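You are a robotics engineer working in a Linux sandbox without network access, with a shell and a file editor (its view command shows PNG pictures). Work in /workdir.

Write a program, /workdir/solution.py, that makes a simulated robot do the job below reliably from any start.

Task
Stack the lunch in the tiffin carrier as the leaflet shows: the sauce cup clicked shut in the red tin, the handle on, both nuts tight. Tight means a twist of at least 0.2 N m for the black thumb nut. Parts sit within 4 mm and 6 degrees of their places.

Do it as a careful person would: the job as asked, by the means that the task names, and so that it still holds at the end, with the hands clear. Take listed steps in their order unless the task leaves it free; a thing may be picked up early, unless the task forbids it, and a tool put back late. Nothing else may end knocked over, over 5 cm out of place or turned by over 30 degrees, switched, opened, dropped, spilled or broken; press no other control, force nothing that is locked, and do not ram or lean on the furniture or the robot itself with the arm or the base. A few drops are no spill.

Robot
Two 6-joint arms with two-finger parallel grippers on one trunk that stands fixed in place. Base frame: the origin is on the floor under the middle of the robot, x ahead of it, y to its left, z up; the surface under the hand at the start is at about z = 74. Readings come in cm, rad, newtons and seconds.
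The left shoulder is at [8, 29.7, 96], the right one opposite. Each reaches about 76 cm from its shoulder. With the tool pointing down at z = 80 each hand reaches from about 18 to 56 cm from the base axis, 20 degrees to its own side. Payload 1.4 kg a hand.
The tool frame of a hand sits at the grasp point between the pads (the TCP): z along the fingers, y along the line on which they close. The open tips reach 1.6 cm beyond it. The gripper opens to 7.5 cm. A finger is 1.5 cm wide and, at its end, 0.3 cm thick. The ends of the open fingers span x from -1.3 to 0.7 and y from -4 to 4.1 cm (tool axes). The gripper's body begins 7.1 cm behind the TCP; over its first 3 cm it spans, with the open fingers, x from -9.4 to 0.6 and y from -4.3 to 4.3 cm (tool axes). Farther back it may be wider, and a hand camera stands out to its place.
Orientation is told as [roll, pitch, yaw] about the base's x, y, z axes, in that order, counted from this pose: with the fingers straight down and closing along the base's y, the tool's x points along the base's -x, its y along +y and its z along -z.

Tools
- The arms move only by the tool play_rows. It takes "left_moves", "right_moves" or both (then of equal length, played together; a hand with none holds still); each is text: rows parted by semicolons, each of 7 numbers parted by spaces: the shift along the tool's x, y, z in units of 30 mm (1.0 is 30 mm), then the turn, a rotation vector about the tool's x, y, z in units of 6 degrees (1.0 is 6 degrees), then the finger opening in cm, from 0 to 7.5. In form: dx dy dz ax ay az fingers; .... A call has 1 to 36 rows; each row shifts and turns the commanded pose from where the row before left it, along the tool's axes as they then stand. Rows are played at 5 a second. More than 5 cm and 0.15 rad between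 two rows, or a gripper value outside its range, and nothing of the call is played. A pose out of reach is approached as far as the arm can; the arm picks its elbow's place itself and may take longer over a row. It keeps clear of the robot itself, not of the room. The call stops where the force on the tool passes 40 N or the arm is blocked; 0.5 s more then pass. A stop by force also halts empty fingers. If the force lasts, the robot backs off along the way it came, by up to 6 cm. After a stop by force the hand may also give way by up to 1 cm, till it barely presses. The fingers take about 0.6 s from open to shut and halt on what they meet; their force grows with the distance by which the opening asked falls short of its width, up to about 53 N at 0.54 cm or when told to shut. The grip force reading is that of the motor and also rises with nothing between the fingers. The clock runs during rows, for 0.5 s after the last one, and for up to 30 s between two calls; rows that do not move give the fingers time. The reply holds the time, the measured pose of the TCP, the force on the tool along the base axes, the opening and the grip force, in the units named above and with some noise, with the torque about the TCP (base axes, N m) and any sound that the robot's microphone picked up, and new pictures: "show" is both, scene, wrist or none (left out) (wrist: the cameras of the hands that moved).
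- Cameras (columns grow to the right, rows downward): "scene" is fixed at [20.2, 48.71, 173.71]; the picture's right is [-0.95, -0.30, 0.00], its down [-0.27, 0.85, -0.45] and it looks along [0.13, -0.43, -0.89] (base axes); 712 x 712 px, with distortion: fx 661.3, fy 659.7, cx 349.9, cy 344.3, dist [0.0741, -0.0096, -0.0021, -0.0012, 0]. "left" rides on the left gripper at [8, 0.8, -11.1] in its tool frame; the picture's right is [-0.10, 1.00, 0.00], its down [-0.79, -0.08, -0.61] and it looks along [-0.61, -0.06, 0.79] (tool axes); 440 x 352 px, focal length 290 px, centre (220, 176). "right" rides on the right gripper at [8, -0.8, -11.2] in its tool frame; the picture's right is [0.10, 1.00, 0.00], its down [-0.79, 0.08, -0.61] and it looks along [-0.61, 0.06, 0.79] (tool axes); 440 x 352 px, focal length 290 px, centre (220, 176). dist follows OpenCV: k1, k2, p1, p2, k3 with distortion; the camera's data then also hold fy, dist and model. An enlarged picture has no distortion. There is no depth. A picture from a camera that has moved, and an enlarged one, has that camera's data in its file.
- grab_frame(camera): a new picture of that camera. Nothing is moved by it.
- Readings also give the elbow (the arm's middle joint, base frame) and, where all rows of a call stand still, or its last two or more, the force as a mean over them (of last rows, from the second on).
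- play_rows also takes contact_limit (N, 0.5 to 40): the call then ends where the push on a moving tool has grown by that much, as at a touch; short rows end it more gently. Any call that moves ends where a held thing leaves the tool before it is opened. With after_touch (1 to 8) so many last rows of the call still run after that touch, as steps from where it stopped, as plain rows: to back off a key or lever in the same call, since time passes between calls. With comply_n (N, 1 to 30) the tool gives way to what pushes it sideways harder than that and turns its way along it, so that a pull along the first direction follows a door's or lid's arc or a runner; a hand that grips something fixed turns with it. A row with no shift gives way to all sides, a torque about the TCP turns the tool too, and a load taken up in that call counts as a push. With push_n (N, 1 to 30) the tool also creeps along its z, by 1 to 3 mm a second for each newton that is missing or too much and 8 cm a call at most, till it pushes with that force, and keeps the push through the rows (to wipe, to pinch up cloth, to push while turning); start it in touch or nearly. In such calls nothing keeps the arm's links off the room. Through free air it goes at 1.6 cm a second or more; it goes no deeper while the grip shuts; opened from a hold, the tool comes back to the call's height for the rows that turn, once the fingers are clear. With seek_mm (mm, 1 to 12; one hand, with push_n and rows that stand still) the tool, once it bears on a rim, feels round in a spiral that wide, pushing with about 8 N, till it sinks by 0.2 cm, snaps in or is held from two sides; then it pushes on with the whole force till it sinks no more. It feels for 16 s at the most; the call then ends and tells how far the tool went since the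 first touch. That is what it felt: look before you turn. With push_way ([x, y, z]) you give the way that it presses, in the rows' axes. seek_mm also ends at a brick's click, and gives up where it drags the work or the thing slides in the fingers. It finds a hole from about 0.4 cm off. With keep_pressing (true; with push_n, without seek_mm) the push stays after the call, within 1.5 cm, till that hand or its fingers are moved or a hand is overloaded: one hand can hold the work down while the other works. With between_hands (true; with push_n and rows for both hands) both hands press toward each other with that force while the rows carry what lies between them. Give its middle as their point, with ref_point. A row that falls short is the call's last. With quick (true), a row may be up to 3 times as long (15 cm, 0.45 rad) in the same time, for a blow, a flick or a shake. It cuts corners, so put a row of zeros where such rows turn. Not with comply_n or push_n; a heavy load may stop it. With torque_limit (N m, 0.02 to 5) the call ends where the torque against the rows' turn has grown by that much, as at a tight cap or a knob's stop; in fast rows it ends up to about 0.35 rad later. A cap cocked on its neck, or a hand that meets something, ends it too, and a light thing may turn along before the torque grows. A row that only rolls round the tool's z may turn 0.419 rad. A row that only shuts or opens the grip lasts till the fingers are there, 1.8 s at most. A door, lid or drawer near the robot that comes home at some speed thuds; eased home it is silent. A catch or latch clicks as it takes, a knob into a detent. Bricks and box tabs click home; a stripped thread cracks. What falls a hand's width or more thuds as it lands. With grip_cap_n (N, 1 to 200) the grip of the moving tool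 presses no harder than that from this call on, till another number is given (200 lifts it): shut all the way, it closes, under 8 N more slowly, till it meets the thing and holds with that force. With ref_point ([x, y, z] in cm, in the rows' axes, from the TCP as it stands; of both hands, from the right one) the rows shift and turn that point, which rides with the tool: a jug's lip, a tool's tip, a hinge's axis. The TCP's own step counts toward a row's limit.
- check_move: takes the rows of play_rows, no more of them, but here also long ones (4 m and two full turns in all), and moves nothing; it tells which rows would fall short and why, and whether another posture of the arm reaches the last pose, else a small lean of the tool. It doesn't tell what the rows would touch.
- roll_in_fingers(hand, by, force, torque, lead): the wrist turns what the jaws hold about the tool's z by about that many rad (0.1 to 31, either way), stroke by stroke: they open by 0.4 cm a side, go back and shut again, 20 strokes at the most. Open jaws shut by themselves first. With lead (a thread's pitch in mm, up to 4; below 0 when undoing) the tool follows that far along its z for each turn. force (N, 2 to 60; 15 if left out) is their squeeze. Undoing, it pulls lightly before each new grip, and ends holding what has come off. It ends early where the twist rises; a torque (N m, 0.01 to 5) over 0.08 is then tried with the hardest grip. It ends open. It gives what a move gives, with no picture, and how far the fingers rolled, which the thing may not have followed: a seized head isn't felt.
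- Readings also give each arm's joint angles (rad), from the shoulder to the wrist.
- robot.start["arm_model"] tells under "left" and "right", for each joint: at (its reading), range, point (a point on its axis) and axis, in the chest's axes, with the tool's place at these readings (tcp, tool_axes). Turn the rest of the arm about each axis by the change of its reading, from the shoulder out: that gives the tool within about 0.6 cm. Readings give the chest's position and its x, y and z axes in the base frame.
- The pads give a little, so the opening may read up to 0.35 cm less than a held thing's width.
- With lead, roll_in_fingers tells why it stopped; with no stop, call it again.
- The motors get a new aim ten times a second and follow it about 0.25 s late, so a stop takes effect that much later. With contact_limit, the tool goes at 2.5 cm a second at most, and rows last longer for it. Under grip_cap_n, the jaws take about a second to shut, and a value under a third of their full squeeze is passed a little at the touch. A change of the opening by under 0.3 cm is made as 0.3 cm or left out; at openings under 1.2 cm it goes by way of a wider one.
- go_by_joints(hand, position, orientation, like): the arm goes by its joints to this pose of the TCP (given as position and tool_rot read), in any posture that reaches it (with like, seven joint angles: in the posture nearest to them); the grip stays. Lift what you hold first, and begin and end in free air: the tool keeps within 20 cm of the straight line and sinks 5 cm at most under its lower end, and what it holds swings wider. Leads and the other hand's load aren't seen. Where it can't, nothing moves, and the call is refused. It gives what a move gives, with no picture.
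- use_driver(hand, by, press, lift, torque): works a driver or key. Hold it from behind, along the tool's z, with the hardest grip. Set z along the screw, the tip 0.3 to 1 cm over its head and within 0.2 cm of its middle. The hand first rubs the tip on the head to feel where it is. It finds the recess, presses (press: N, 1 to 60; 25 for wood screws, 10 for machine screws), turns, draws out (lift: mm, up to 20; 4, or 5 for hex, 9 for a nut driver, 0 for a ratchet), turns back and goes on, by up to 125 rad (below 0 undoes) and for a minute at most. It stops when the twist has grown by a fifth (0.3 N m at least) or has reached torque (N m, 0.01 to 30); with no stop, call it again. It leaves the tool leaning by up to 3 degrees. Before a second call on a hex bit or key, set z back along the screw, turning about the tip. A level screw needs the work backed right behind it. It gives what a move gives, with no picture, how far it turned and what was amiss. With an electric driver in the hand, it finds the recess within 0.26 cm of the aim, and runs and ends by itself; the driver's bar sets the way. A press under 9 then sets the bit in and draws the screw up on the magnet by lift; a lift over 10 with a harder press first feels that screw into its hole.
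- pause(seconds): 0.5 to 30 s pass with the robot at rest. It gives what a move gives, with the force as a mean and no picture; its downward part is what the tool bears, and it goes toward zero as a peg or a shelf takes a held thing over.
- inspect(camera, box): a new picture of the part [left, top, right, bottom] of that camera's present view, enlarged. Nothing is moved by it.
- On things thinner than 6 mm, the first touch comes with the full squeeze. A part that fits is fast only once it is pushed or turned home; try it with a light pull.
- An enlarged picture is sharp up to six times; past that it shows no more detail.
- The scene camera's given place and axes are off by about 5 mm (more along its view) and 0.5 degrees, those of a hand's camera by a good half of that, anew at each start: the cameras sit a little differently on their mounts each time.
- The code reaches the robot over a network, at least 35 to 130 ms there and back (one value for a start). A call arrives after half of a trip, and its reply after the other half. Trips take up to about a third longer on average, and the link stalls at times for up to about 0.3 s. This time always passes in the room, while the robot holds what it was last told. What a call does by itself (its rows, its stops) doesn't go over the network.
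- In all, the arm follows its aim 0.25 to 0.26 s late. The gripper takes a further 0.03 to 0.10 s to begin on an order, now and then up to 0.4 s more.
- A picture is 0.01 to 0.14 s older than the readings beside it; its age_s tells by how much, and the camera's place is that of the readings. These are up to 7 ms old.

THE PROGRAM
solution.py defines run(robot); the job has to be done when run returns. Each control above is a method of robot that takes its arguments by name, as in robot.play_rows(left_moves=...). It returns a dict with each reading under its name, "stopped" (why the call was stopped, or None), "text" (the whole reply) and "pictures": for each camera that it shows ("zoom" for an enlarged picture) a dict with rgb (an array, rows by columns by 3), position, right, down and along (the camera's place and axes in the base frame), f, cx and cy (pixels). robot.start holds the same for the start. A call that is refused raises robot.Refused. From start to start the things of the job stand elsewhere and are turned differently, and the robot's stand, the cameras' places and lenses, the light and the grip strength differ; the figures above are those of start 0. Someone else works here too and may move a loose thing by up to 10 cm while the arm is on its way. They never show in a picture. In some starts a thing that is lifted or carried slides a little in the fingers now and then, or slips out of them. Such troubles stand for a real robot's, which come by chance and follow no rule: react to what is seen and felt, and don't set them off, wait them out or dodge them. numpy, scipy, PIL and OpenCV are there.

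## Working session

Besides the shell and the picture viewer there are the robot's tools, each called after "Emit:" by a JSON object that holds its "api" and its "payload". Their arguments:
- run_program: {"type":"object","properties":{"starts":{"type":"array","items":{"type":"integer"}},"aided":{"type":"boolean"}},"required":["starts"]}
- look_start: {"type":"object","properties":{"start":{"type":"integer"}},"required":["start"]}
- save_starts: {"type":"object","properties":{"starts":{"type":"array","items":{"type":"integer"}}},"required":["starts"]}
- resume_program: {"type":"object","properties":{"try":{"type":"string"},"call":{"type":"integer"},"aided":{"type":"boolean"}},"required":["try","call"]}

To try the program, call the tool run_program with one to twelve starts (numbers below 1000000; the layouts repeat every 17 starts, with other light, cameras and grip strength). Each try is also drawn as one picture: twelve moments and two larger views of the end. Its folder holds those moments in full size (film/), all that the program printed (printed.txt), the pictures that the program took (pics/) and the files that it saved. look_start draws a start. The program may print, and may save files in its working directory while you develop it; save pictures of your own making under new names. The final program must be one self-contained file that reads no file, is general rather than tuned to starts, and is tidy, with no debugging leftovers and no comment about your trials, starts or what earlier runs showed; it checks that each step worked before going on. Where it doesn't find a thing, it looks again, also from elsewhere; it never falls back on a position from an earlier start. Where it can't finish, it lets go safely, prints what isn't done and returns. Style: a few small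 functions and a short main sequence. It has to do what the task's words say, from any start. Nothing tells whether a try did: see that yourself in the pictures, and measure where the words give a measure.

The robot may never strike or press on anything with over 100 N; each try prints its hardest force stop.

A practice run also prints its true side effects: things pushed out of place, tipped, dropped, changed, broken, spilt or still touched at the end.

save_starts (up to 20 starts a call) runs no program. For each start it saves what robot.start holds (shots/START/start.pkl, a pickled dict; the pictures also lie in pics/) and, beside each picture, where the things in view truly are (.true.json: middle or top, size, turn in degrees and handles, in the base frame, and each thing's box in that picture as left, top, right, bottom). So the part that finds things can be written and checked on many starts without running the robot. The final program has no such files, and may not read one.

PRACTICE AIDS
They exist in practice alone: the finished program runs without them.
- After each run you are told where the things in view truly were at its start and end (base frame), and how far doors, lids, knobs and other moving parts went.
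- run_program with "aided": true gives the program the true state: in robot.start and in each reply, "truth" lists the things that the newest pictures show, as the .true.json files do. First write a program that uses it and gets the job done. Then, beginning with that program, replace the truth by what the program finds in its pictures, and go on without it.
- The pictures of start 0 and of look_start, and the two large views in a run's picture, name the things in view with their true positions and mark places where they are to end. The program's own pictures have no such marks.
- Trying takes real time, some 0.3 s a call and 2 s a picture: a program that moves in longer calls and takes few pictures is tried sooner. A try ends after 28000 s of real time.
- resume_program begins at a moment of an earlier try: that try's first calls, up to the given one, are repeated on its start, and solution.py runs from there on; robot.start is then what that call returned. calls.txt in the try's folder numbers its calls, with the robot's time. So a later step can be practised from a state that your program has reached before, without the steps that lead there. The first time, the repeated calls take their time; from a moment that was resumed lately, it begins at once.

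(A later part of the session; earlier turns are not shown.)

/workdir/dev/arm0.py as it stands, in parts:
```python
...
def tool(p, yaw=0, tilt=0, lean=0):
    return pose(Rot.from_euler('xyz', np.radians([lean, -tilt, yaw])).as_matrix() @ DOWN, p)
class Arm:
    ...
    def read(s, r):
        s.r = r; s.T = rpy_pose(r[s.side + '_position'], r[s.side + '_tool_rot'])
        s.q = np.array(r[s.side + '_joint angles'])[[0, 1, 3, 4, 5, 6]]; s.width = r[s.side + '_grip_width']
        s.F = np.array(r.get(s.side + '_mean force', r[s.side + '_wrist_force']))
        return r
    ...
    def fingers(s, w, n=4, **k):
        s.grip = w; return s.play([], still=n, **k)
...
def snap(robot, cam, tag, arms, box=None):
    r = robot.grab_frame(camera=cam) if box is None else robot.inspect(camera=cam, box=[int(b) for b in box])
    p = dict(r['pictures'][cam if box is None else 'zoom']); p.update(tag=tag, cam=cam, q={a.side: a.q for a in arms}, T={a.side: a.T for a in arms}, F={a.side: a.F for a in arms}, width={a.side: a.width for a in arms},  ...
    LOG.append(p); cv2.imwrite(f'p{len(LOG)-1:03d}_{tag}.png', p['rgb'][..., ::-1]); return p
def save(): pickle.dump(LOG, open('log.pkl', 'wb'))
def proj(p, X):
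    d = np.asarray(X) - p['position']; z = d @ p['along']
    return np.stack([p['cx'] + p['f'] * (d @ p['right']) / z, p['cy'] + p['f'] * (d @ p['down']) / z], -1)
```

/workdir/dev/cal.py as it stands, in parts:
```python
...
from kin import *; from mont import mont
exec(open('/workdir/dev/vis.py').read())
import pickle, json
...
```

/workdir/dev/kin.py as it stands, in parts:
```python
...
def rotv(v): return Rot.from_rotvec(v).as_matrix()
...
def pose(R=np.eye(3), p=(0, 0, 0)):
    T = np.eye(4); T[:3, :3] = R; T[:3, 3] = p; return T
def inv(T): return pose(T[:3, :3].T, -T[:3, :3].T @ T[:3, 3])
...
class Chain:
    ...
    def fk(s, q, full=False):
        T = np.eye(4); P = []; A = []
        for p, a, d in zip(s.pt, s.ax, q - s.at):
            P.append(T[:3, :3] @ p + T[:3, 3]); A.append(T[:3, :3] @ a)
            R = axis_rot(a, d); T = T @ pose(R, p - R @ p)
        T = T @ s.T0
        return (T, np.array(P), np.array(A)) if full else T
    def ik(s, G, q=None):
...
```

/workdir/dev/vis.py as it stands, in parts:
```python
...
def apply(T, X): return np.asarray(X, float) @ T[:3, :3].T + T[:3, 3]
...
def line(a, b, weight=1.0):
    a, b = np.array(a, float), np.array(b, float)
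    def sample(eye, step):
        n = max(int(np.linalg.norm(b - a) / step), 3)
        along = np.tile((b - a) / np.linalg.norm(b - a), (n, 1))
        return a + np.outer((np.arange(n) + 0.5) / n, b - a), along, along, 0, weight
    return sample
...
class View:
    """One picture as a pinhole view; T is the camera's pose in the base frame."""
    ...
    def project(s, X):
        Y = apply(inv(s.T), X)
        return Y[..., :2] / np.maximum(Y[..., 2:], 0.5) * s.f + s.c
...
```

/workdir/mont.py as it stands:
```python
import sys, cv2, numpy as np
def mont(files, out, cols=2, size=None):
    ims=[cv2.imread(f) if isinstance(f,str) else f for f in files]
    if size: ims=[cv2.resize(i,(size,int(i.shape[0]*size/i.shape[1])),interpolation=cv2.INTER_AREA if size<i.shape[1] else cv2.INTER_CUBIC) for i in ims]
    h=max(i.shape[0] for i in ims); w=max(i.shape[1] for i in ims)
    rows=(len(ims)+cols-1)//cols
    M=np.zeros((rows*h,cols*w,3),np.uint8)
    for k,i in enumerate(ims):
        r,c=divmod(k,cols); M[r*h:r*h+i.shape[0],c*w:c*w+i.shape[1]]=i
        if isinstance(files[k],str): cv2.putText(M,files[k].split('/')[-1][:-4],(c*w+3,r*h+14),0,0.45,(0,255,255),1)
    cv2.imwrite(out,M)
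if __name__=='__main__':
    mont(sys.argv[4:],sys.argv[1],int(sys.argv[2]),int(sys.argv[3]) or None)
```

```bash
cd /workdir
cat > dev/exp4.py <<'E'
CAL = {'right': np.r_[np.radians([-0.45,-0.3,1.02,0.7,1.17,1.31]), [-0.05,0.4,0.43], np.radians([0.19,0.43,0.42])], 'left': np.r_[np.radians([-1.61,-0.49,1.02,0.9,1.52,-0.11]), [0.12,0.1,-0.14], np.radians([-0.11,-0.36,-2.31])]}
def true(a, q): x = CAL[a.side]; return pose(rotv(x[9:]), x[6:9]) @ a.chain.fk(q + x[:6])
def go(a, G, fine=False, **k):
    x = CAL[a.side]; q, e = a.chain.ik(inv(pose(rotv(x[9:]), x[6:9])) @ G, a.q)
    if e > .05: print('reach', e)
    r = a.line(a.chain.fk(q - x[:6]), still=2, **k)
    if fine: r = a.line(a.chain.fk(q - x[:6]), still=2)
    return r
def zoom_at(robot, cam, p, X, cm, tag, A):
    u = proj(p, X); z = (np.asarray(X) - p['position']) @ p['along']; h, w = p['rgb'].shape[:2]
    hw = max(cm * p['f'] / z / 2, w / 12); hh = hw * h / w
    u = np.clip(u, [hw, hh], [w - hw, h - hh])
    return snap(robot, cam, tag, A, [u[0] - hw, u[1] - hh, u[0] + hw, u[1] + hh])
def show(a, p, name):
    print(true(a, a.q)[:3, 3].round(2), a.F, a.width, a.r[a.side + '_finger_force'], a.r[a.side + '_torque'], [(t['centre'], t['yaw'], t['tilt']) for t in p['truth'] if t['name'] == name])
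def run(robot):
    R, L = Arm(robot, 'right'), Arm(robot, 'left'); A = [R, L]; S = robot.start['pictures']['scene']
    def see(a, tag, name, X):
        show(a, zoom_at(robot, 'scene', S, X, 36, tag, A), name); snap(robot, a.side, tag, A)
    rod = np.array([39.4 - 7 * np.cos(np.radians(87)), -0.4 - 7 * np.sin(np.radians(87)), 91.5])
    go(R, tool(rod + [0, 0, 5], 35, 8)); go(R, tool(rod, 35, 0), True); R.fingers(0, 5)
    see(R, 'grip', 'tiffin frame', rod - [0, -5, 8])
    go(R, tool(rod + [0, 0, 1.5], 35, 0), True, step=0.5); see(R, 'lift', 'tiffin frame', rod - [0, -5, 8])
    rod2 = rod + [-8, 2, 0]
    go(R, tool(rod2 + [0, 0, 1.5], -5, 0), True, step=1, turn=.06); see(R, 'moved', 'tiffin frame', rod2 - [0, -5, 8])
    go(R, tool(rod2, -5, 0), True, step=0.5); R.fingers(4, 5); go(R, tool(rod2 + [0, 0, 5], -5, 0)); see(R, 'down', 'tiffin frame', rod2 - [0, -5, 8])
    go(R, tool([28, -45, 96], 0, 0))
    c = np.array([28.9, 23.0, 79.4])
    for yaw, tilt, deep in ((-60, 0, 0.0), (-60, 25, 0.0)):
        a = np.radians(yaw); g = c + 5.35 * np.array([np.sin(a), -np.cos(a), 0]) - [0, 0, deep]
        L.fingers(2.0); go(L, tool(g + [0, 0, 6], yaw, tilt)); go(L, tool(g, yaw, tilt), True, step=1); see(L, 'at', 'yellow rice tin', c)
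        L.fingers(0, 5); see(L, 'shut', 'yellow rice tin', c)
        go(L, tool(g + [0, 0, 5], yaw, tilt), True, step=1); see(L, 'up', 'yellow rice tin', c)
        L.read(robot.pause(seconds=15)); see(L, 'wait', 'yellow rice tin', c)
        go(L, tool(g + [0, 0, .2], yaw, tilt), True, step=0.5); L.fingers(2.0); go(L, tool(g + [0, 0, 8], yaw, tilt))
    save()
E
cat dev/kin.py dev/arm0.py dev/exp4.py > solution.py
```

```text
(no output)
```

Emit:
{"api": "run_program", "payload": {"starts": [7], "aided": true}}

```text
start 7: the program ran to its end; ended at 100 s after 61 calls; force stops 0; side effects: none; picture: runs/006_start7/film.png
truly, at the start (base frame, cm): tiffin frame middle [39.4, -0.4, 83.6], turned -93.0 degrees; yellow rice tin middle [28.9, 23.0, 76.9], turned -91.0 degrees; green adobo tin middle [42.9, 22.8, 76.9], turned -91.0 degrees; red sauce tin middle [31.4, -34.6, 76.9], turned -93.0 degrees; sauce cup middle [27.1, 36.5, 75.8], turned 89.0 degrees; tiffin lid middle [45.7, -33.7, 75.9], turned -107.0 degrees; carrying handle middle [39.1, -21.0, 78.5], turned -3.0 degrees; sauce cup lid middle [35.1, 36.4, 74.9], turned 89.0 degrees; black thumb nut middle [40.9, 36.3, 75.2], turned 89.0 degrees; black thumb nut middle [47.8, 38.1, 75.2], turned 83.0 degrees; grey tray middle [35.9, 26.9, 74.7], turned -91.0 degrees; brown tray middle [38.6, -31.0, 75.0], turned -93.0 degrees
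truly, at the end (base frame, cm): tiffin frame middle [35.2, -0.4, 83.6], turned -137.0 degrees; yellow rice tin middle [29.2, 22.7, 76.9], turned -98.0 degrees; green adobo tin middle [42.9, 22.8, 76.9], turned -91.0 degrees; red sauce tin middle [31.4, -34.6, 76.9], turned -93.0 degrees; sauce cup middle [27.1, 36.5, 75.8], turned 89.0 degrees; tiffin lid middle [45.7, -33.7, 75.9], turned -107.0 degrees; carrying handle middle [39.1, -21.0, 78.5], turned -3.0 degrees; black thumb nut middle [47.8, 38.1, 75.2], turned 83.0 degrees; grey tray middle [35.9, 26.9, 74.7], turned -91.0 degrees; brown tray middle [38.6, -31.0, 75.0], turned -93.0 degrees
[39.04 -7.58 91.54] [2.52 1.4  2.33] 0.56 54.2 [0.05, 0.15, 0.0] [([39.3, -0.4, 83.6], -94.0, 0)]
[39.19 -7.57 92.88] [-2.49 -1.99 -7.82] 0.56 53.6 [-0.24, -0.07, -0.01] [([39.6, -1.2, 84.3], -96.0, 5)]
[30.77 -5.49 93.14] [-0.6  -1.04 -7.81] 0.56 54.0 [-0.26, 0.22, 0.05] [([35.1, -1.1, 84.4], -137.0, 6)]
[31.   -5.33 96.24] [-0.68 -0.68 -1.71] 3.96 0.1 [0.06, 0.0, 0.06] [([35.2, -0.4, 83.6], -137.0, 0)]
[24.24 20.34 79.45] [0.45 0.   1.36] 1.96 0.0 [0.07, -0.04, 0.03] [([28.9, 23.0, 76.9], -91.0, 0)]
[24.23 20.36 79.43] [-0.83  1.02  3.7 ] 0.36 54.3 [-0.16, -0.15, -0.01] [([29.3, 22.5, 76.9], -98.0, 0)]
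[24.18 20.11 84.33] [-0.03  0.49 -5.48] 0.36 53.8 [-0.11, 0.14, 0.0] [([29.2, 22.2, 81.7], -98.0, 1)]
[24.22 20.18 84.37] [ 2.02 -0.84 -3.93] 0.36 54.6 [-0.13, 0.15, -0.04] [([29.2, 22.2, 81.7], -98.0, 1)]
[24.45 20.17 79.43] [ 1.92 -0.3  -1.63] 2.04 0.0 [0.01, 0.02, 0.02] [([29.4, 22.4, 76.9], -98.0, 0)]
[24.42 20.2  79.42] [ 2.13 -0.55 -0.04] 0.32 53.9 [-0.05, 0.12, 0.01] [([29.4, 22.4, 76.9], -98.0, 0)]
[24.03 20.36 84.39] [-2.88  0.24 -4.04] 0.32 53.9 [-0.08, 0.16, -0.02] [([28.8, 22.6, 81.8], -98.0, 1)]
[24.1  20.38 84.41] [-2.13  0.24 -3.18] 0.32 54.1 [-0.12, 0.18, 0.02] [([28.9, 22.6, 81.9], -97.0, 1)]
```

```bash
cd /workdir; cd $(ls -d runs/*|tail -1); cat printed.txt; python3 /workdir/mont.py /tmp/d.png 4 400 p000* p002* p004* p006* p010* p012* p018* p020* p001* p013* p019* p023*
```

```text
[39.04 -7.58 91.54] [2.52 1.4  2.33] 0.56 54.2 [0.05, 0.15, 0.0] [([39.3, -0.4, 83.6], -94.0, 0)]
[39.19 -7.57 92.88] [-2.49 -1.99 -7.82] 0.56 53.6 [-0.24, -0.07, -0.01] [([39.6, -1.2, 84.3], -96.0, 5)]
[30.77 -5.49 93.14] [-0.6  -1.04 -7.81] 0.56 54.0 [-0.26, 0.22, 0.05] [([35.1, -1.1, 84.4], -137.0, 6)]
[31.   -5.33 96.24] [-0.68 -0.68 -1.71] 3.96 0.1 [0.06, 0.0, 0.06] [([35.2, -0.4, 83.6], -137.0, 0)]
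[24.24 20.34 79.45] [0.45 0.   1.36] 1.96 0.0 [0.07, -0.04, 0.03] [([28.9, 23.0, 76.9], -91.0, 0)]
[24.23 20.36 79.43] [-0.83  1.02  3.7 ] 0.36 54.3 [-0.16, -0.15, -0.01] [([29.3, 22.5, 76.9], -98.0, 0)]
[24.18 20.11 84.33] [-0.03  0.49 -5.48] 0.36 53.8 [-0.11, 0.14, 0.0] [([29.2, 22.2, 81.7], -98.0, 1)]
[24.22 20.18 84.37] [ 2.02 -0.84 -3.93] 0.36 54.6 [-0.13, 0.15, -0.04] [([29.2, 22.2, 81.7], -98.0, 1)]
[24.45 20.17 79.43] [ 1.92 -0.3  -1.63] 2.04 0.0 [0.01, 0.02, 0.02] [([29.4, 22.4, 76.9], -98.0, 0)]
[24.42 20.2  79.42] [ 2.13 -0.55 -0.04] 0.32 53.9 [-0.05, 0.12, 0.01] [([29.4, 22.4, 76.9], -98.0, 0)]
[24.03 20.36 84.39] [-2.88  0.24 -4.04] 0.32 53.9 [-0.08, 0.16, -0.02] [([28.8, 22.6, 81.8], -98.0, 1)]
[24.1  20.38 84.41] [-2.13  0.24 -3.18] 0.32 54.1 [-0.12, 0.18, 0.02] [([28.9, 22.6, 81.9], -97.0, 1)]
```

View /tmp/d.png

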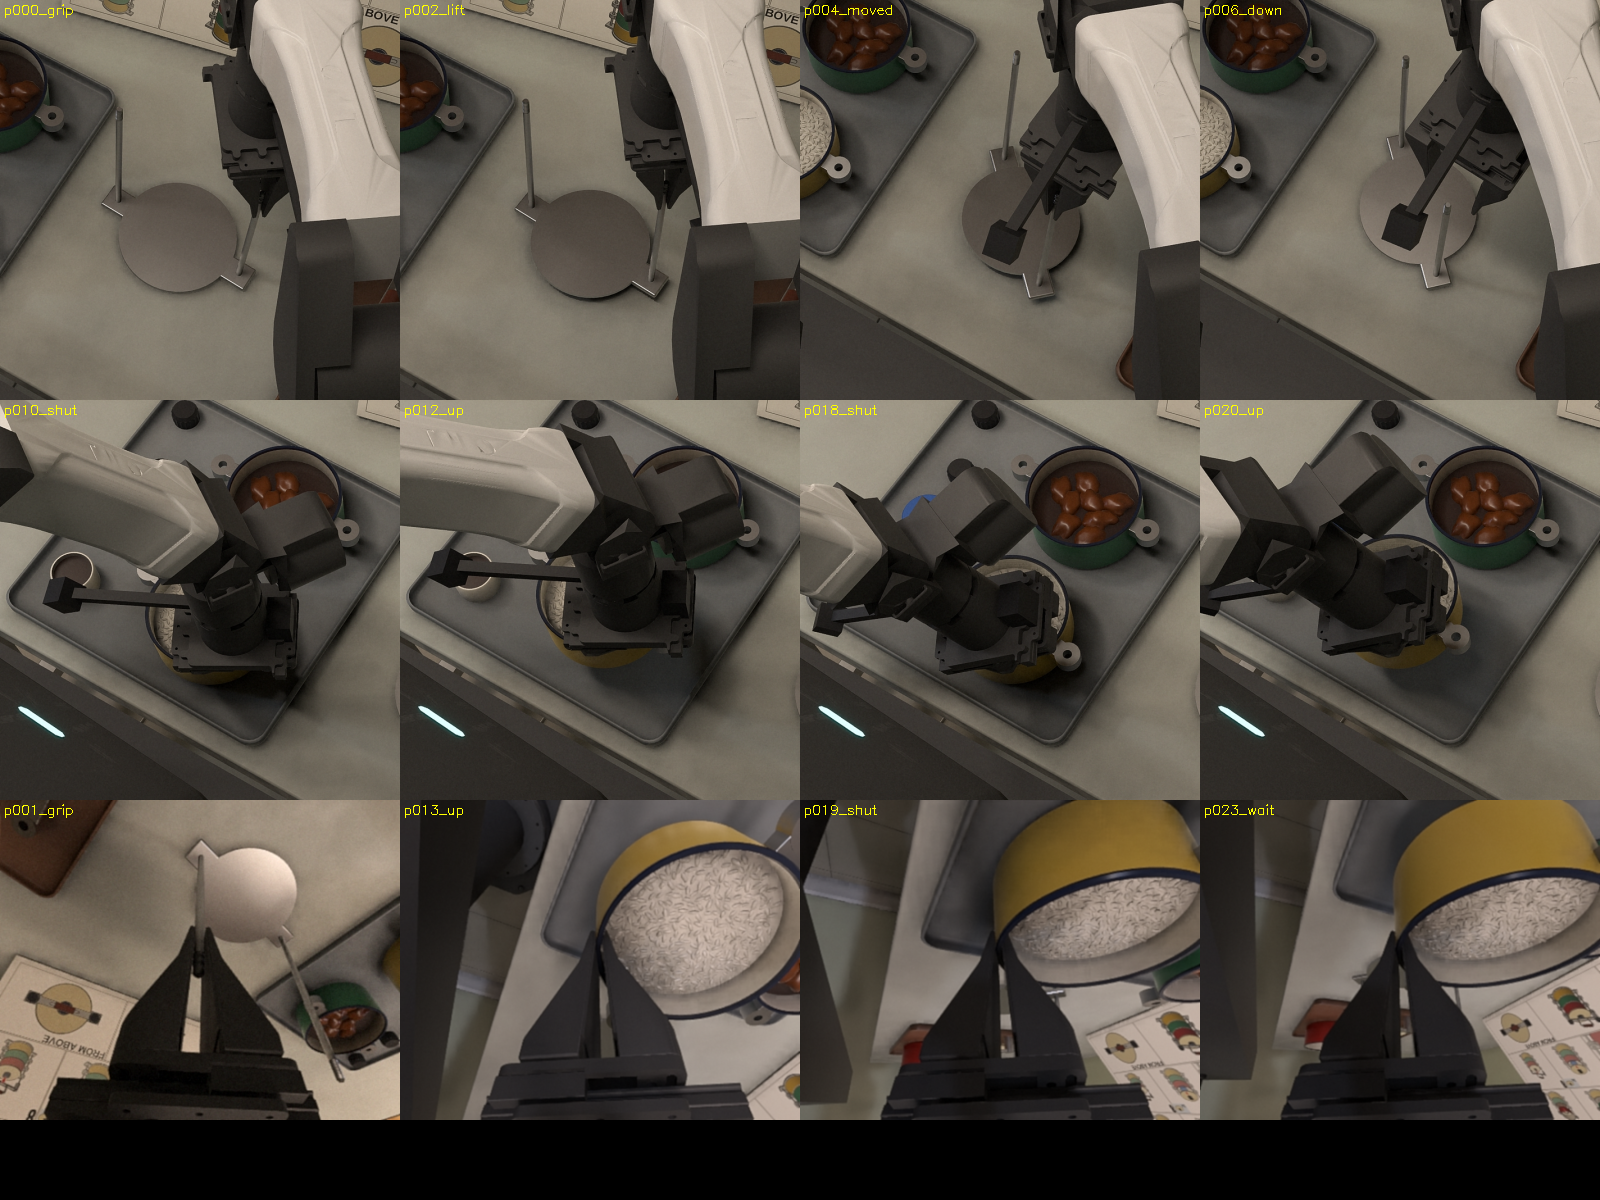

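```bash
cd /workdir
cat > /tmp/a.py <<'E'
import sys; sys.path.insert(0,'/workdir/dev')
from kin import *
import pickle
from scipy.optimize import least_squares
Rx=lambda t:rotv([t,0,0]);Ry=lambda t:rotv([0,t,0]);Rz=lambda t:rotv([0,0,t])
rng=np.random.default_rng(0)
for i in (0,5):
  s=pickle.load(open(f'shots/{i}/start.pkl','rb'))
  for h,y in (('right',-30),('left',30)):
    C=Chain(s,h); Q=rng.uniform(-1,1,(40,6))*[1,1,1,1,1,2]+[0,0,1.5,0,1.57,0]; best=None
    for s1 in (1,-1):
     for s5 in (1,-1):
      for s6 in (1,-1):
        def fk(q,c):
            R=Rz(s1*q[0]); p=np.array([c[9],c[10],c[11]])+R@[c[0],0,0]; R=R@Ry(q[1]); p=p+R@[0,0,c[1]]; R=R@Ry(q[2]); p=p+R@[-c[2],0,c[3]]; R=R@Ry(q[3]); p=p+R@[c[8],0,c[4]]
            R=R@Rx(s5*(q[4]-np.pi/2))@Rz(s6*q[5]); return pose(R,p+R@c[5:8])
        c0=np.array([2,26.4,6,24.5,7.4,4.3,0,16.7,0,6,y,96]); e=max(np.abs(fk(q,c0)-C.fk(q))[:3,:3].max() for q in Q[:5])
        if e<.05:
            r=least_squares(lambda c:np.concatenate([(fk(q,c)-C.fk(q))[:3,3] for q in Q]),c0); print(h,s1,s5,s6,round(e,4),r.x.round(3),np.abs(r.fun).max().round(3))
E
python3 /tmp/a.py
```

```text
right 1 1 1 0.0002 [ 2.0040e+00  2.6402e+01  5.9970e+00  2.4493e+01  7.4000e+00  4.4040e+00
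  8.0000e-03  1.6636e+01 -1.0000e-02  6.0100e+00 -3.0011e+01  9.6002e+01] 0.007
left -1 -1 -1 0.0001 [2.0020e+00 2.6398e+01 6.0040e+00 2.4494e+01 7.3990e+00 4.3970e+00
 7.0000e-03 1.6629e+01 2.0000e-03 6.0090e+00 2.9987e+01 9.6000e+01] 0.005
right 1 1 1 0.0001 [ 2.0010e+00  2.6407e+01  5.9950e+00  2.4497e+01  7.4030e+00  4.4020e+00
 -3.0000e-03  1.6630e+01 -4.0000e-03  6.0100e+00 -2.9986e+01  9.6000e+01] 0.005
left -1 -1 -1 0.0001 [2.0000e+00 2.6402e+01 5.9960e+00 2.4502e+01 7.3990e+00 4.4010e+00
 3.0000e-03 1.6628e+01 1.0000e-03 6.0100e+00 3.0010e+01 9.6000e+01] 0.001
```

```bash
cd /workdir; cat > /tmp/a.py <<'E'
import sys; sys.path[:0]=['/workdir/dev','/workdir']
from kin import *; from mont import mont
exec(open('/workdir/dev/vis.py').read())
import pickle
L=pickle.load(open('runs/005_start13/log.pkl','rb'))
# rectified side / front views of the hand on the tool's planes, 1 cm grid
ims=[]
for i,ax,off in ((10,0,0.3),(12,1,0.6),(14,1,0.6)):
    p=L[i]; v=View(p); T=p['T']['left']; S=22
    a,b=np.meshgrid(np.arange(-16*S,12*S)/S,np.arange(-26*S,4*S)/S)
    X=np.zeros(a.shape+(3,)); X[...,ax]=a; X[...,2]=b; X[...,1-ax]=off
    u=v.project(apply(T,X)).astype(np.float32); im=cv2.remap(np.clip(v.rgb[...,::-1]*1.6,0,255).astype(np.uint8),u[...,0],u[...,1],cv2.INTER_LINEAR)
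    for k in range(-16,12,2): cv2.line(im,((k+16)*S,0),((k+16)*S,im.shape[0]),(0,255,0) if k==0 else (0,110,0),1); cv2.putText(im,str(k),((k+16)*S,10),0,.35,(0,255,255))
    for k in range(-26,4,2): cv2.line(im,(0,(k+26)*S),(im.shape[1],(k+26)*S),(0,255,0) if k==0 else (0,110,0),1); cv2.putText(im,str(k),(0,(k+26)*S),0,.35,(0,255,255))
    ims.append(im)
mont(ims,'/tmp/d.png',3)
E
python3 /tmp/a.py
```

```text
(no output)
```

View /tmp/d.png

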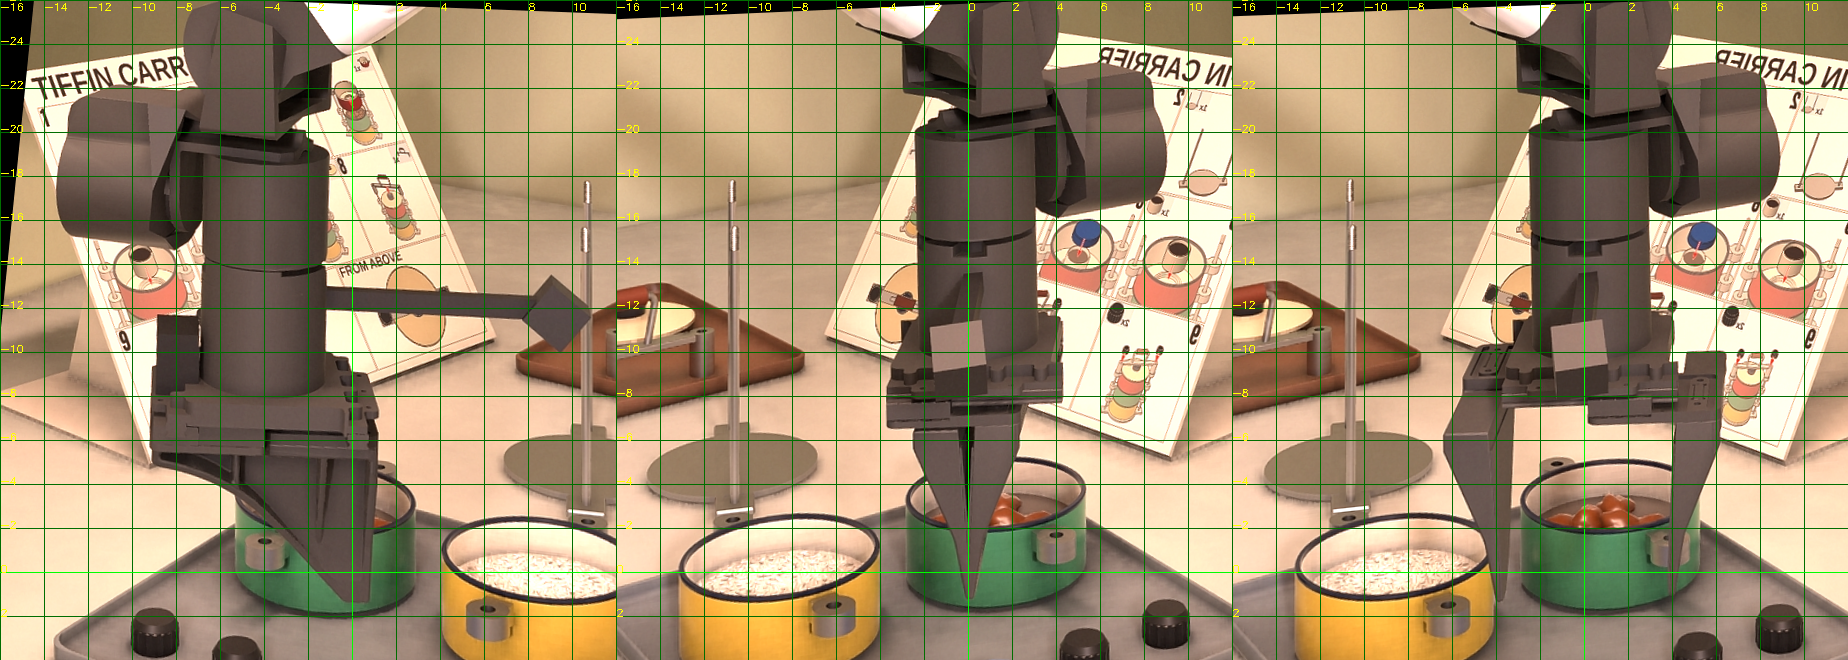

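```bash
cd /workdir; ls -la . dev runs; cat dev/kin.py dev/arm0.py
```

```text
.:
total 44
drwxr-xr-x  7 agent agent 4096 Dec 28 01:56 .
drwxr-xr-x 22 root  root  4096 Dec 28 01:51 ..
drwxr-xr-x  2 agent agent 4096 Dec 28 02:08 dev
-rw-r--r--  1 agent agent  778 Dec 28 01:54 mont.py
drwxr-xr-x  2 agent agent 4096 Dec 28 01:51 pics
drwxr-xr-x  7 agent agent 4096 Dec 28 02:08 runs
drwxr-xr-x 19 agent agent 4096 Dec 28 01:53 shots
-rw-r--r--  1 agent agent 6997 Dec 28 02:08 solution.py
drwxr-xr-x  3 agent agent 4096 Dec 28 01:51 start0

dev:
total 52
drwxr-xr-x 2 agent agent 4096 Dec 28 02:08 .
drwxr-xr-x 7 agent agent 4096 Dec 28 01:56 ..
-rw-r--r-- 1 agent agent 2342 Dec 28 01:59 arm0.py
-rw-r--r-- 1 agent agent 2999 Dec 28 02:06 cal.py
-rw-r--r-- 1 agent agent 1760 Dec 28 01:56 exp1.py
-rw-r--r-- 1 agent agent 1425 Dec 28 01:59 exp2.py
-rw-r--r-- 1 agent agent 1174 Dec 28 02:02 exp3.py
-rw-r--r-- 1 agent agent 2742 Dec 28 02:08 exp4.py
-rw-r--r-- 1 agent agent 4015 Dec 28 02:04 geo.py
-rw-r--r-- 1 agent agent 1913 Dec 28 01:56 kin.py
-rw-r--r-- 1 agent agent 9762 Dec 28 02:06 vis.py

runs:
total 28
drwxr-xr-x 7 agent agent 4096 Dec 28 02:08 .
drwxr-xr-x 7 agent agent 4096 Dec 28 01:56 ..
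drwxr-xr-x 4 agent agent 4096 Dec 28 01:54 002_start7
drwxr-xr-x 4 agent agent 4096 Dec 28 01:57 003_start7
drwxr-xr-x 4 agent agent 4096 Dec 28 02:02 004_start7
drwxr-xr-x 4 agent agent 4096 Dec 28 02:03 005_start13
drwxr-xr-x 4 agent agent 4096 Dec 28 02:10 006_start7
import numpy as np
from scipy.spatial.transform import Rotation as Rot
DOWN = np.diag([-1.0, 1.0, -1.0])
def rotv(v): return Rot.from_rotvec(v).as_matrix()
def vec(R): return Rot.from_matrix(R).as_rotvec()
def pose(R=np.eye(3), p=(0, 0, 0)):
    T = np.eye(4); T[:3, :3] = R; T[:3, 3] = p; return T
def inv(T): return pose(T[:3, :3].T, -T[:3, :3].T @ T[:3, 3])
def rpy_pose(p, rpy): return pose(Rot.from_euler('xyz', rpy).as_matrix() @ DOWN, p)
def axis_rot(a, t):
    K = np.array([[0, -a[2], a[1]], [a[2], 0, -a[0]], [-a[1], a[0], 0]])
    return np.eye(3) + np.sin(t) * K + (1 - np.cos(t)) * K @ K
class Chain:
    def __init__(s, start, side):
        m = start['arm_model'][side]; k = [0, 1, 3, 4, 5, 6]
        c = np.array(start['chest position'])
        s.at = np.array(m['at'])[k]; s.lim = np.array(m['range'])[k]
        s.pt = np.array(m['point'])[k] + c; ax = np.array(m['axis'])[k]; s.ax = ax / np.linalg.norm(ax, axis=1)[:, None]
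        s.T0 = pose(Rot.from_matrix(np.array(m['tool_axes']).T).as_matrix(), np.array(m['tcp']) + c)
    def fk(s, q, full=False):
        T = np.eye(4); P = []; A = []
        for p, a, d in zip(s.pt, s.ax, q - s.at):
            P.append(T[:3, :3] @ p + T[:3, 3]); A.append(T[:3, :3] @ a)
            R = axis_rot(a, d); T = T @ pose(R, p - R @ p)
        T = T @ s.T0
        return (T, np.array(P), np.array(A)) if full else T
    def ik(s, G, q=None):
        q = s.at.copy() if q is None else q.copy()
        for i in range(60):
            T, P, A = s.fk(q, True)
            e = np.r_[G[:3, 3] - T[:3, 3], 20 * vec(G[:3, :3] @ T[:3, :3].T)]
            if np.abs(e).max() < 0.01: break
            J = np.vstack([np.cross(A, T[:3, 3] - P).T, 20 * A.T])
            d = np.linalg.solve(J.T @ J + 0.5 * np.eye(6), J.T @ e)
            d *= min(1, 0.4 / np.abs(d).max())
            q = np.clip(q + d, s.lim[:, 0], s.lim[:, 1])
        return q, np.abs(e).max()
import pickle, cv2, time
def tool(p, yaw=0, tilt=0, lean=0):
    return pose(Rot.from_euler('xyz', np.radians([lean, -tilt, yaw])).as_matrix() @ DOWN, p)
class Arm:
    def __init__(s, robot, side):
        s.robot, s.side = robot, side; s.chain = Chain(robot.start, side); s.grip = 7.5; s.read(robot.start)
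    def read(s, r):
        s.r = r; s.T = rpy_pose(r[s.side + '_position'], r[s.side + '_tool_rot'])
        s.q = np.array(r[s.side + '_joint angles'])[[0, 1, 3, 4, 5, 6]]; s.width = r[s.side + '_grip_width']
        s.F = np.array(r.get(s.side + '_mean force', r[s.side + '_wrist_force']))
        return r
    def play(s, poses, still=1, **k):
        rows = []; A = s.T
        for B in poses:
            D = inv(A) @ B; A = B
            rows.append(np.r_[D[:3, 3] / 3, vec(D[:3, :3]) / np.radians(6), s.grip])
        rows += [np.r_[np.zeros(6), s.grip]] * still
        for i in range(0, len(rows), 36):
            r = s.read(s.robot.play_rows(**{s.side + '_moves': ';'.join(' '.join(f'{v:.4f}' for v in w) for w in rows[i:i + 36])}, **k))
            if r['stopped']: print('STOP', r['stopped']); break
        return r
    def line(s, G, step=2.5, turn=0.1, **k):
        d = G[:3, 3] - s.T[:3, 3]; w = vec(G[:3, :3] @ s.T[:3, :3].T)
        n = int(max(np.linalg.norm(d) / step, np.linalg.norm(w) / turn)) + 1
        return s.play([pose(rotv(w * t) @ s.T[:3, :3], s.T[:3, 3] + d * t) for t in np.arange(1, n + 1) / n], **k)
    def shift(s, d, **k): return s.line(pose(s.T[:3, :3], s.T[:3, 3] + d), **k)
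    def fingers(s, w, n=4, **k):
        s.grip = w; return s.play([], still=n, **k)
LOG = []
def snap(robot, cam, tag, arms, box=None):
    r = robot.grab_frame(camera=cam) if box is None else robot.inspect(camera=cam, box=[int(b) for b in box])
    p = dict(r['pictures'][cam if box is None else 'zoom']); p.update(tag=tag, cam=cam, q={a.side: a.q for a in arms}, T={a.side: a.T for a in arms}, F={a.side: a.F for a in arms}, width={a.side: a.width for a in arms}, truth=r.get('truth'))
    LOG.append(p); cv2.imwrite(f'p{len(LOG)-1:03d}_{tag}.png', p['rgb'][..., ::-1]); return p
def save(): pickle.dump(LOG, open('log.pkl', 'wb'))
def proj(p, X):
    d = np.asarray(X) - p['position']; z = d @ p['along']
    return np.stack([p['cx'] + p['f'] * (d @ p['right']) / z, p['cy'] + p['f'] * (d @ p['down']) / z], -1)
```

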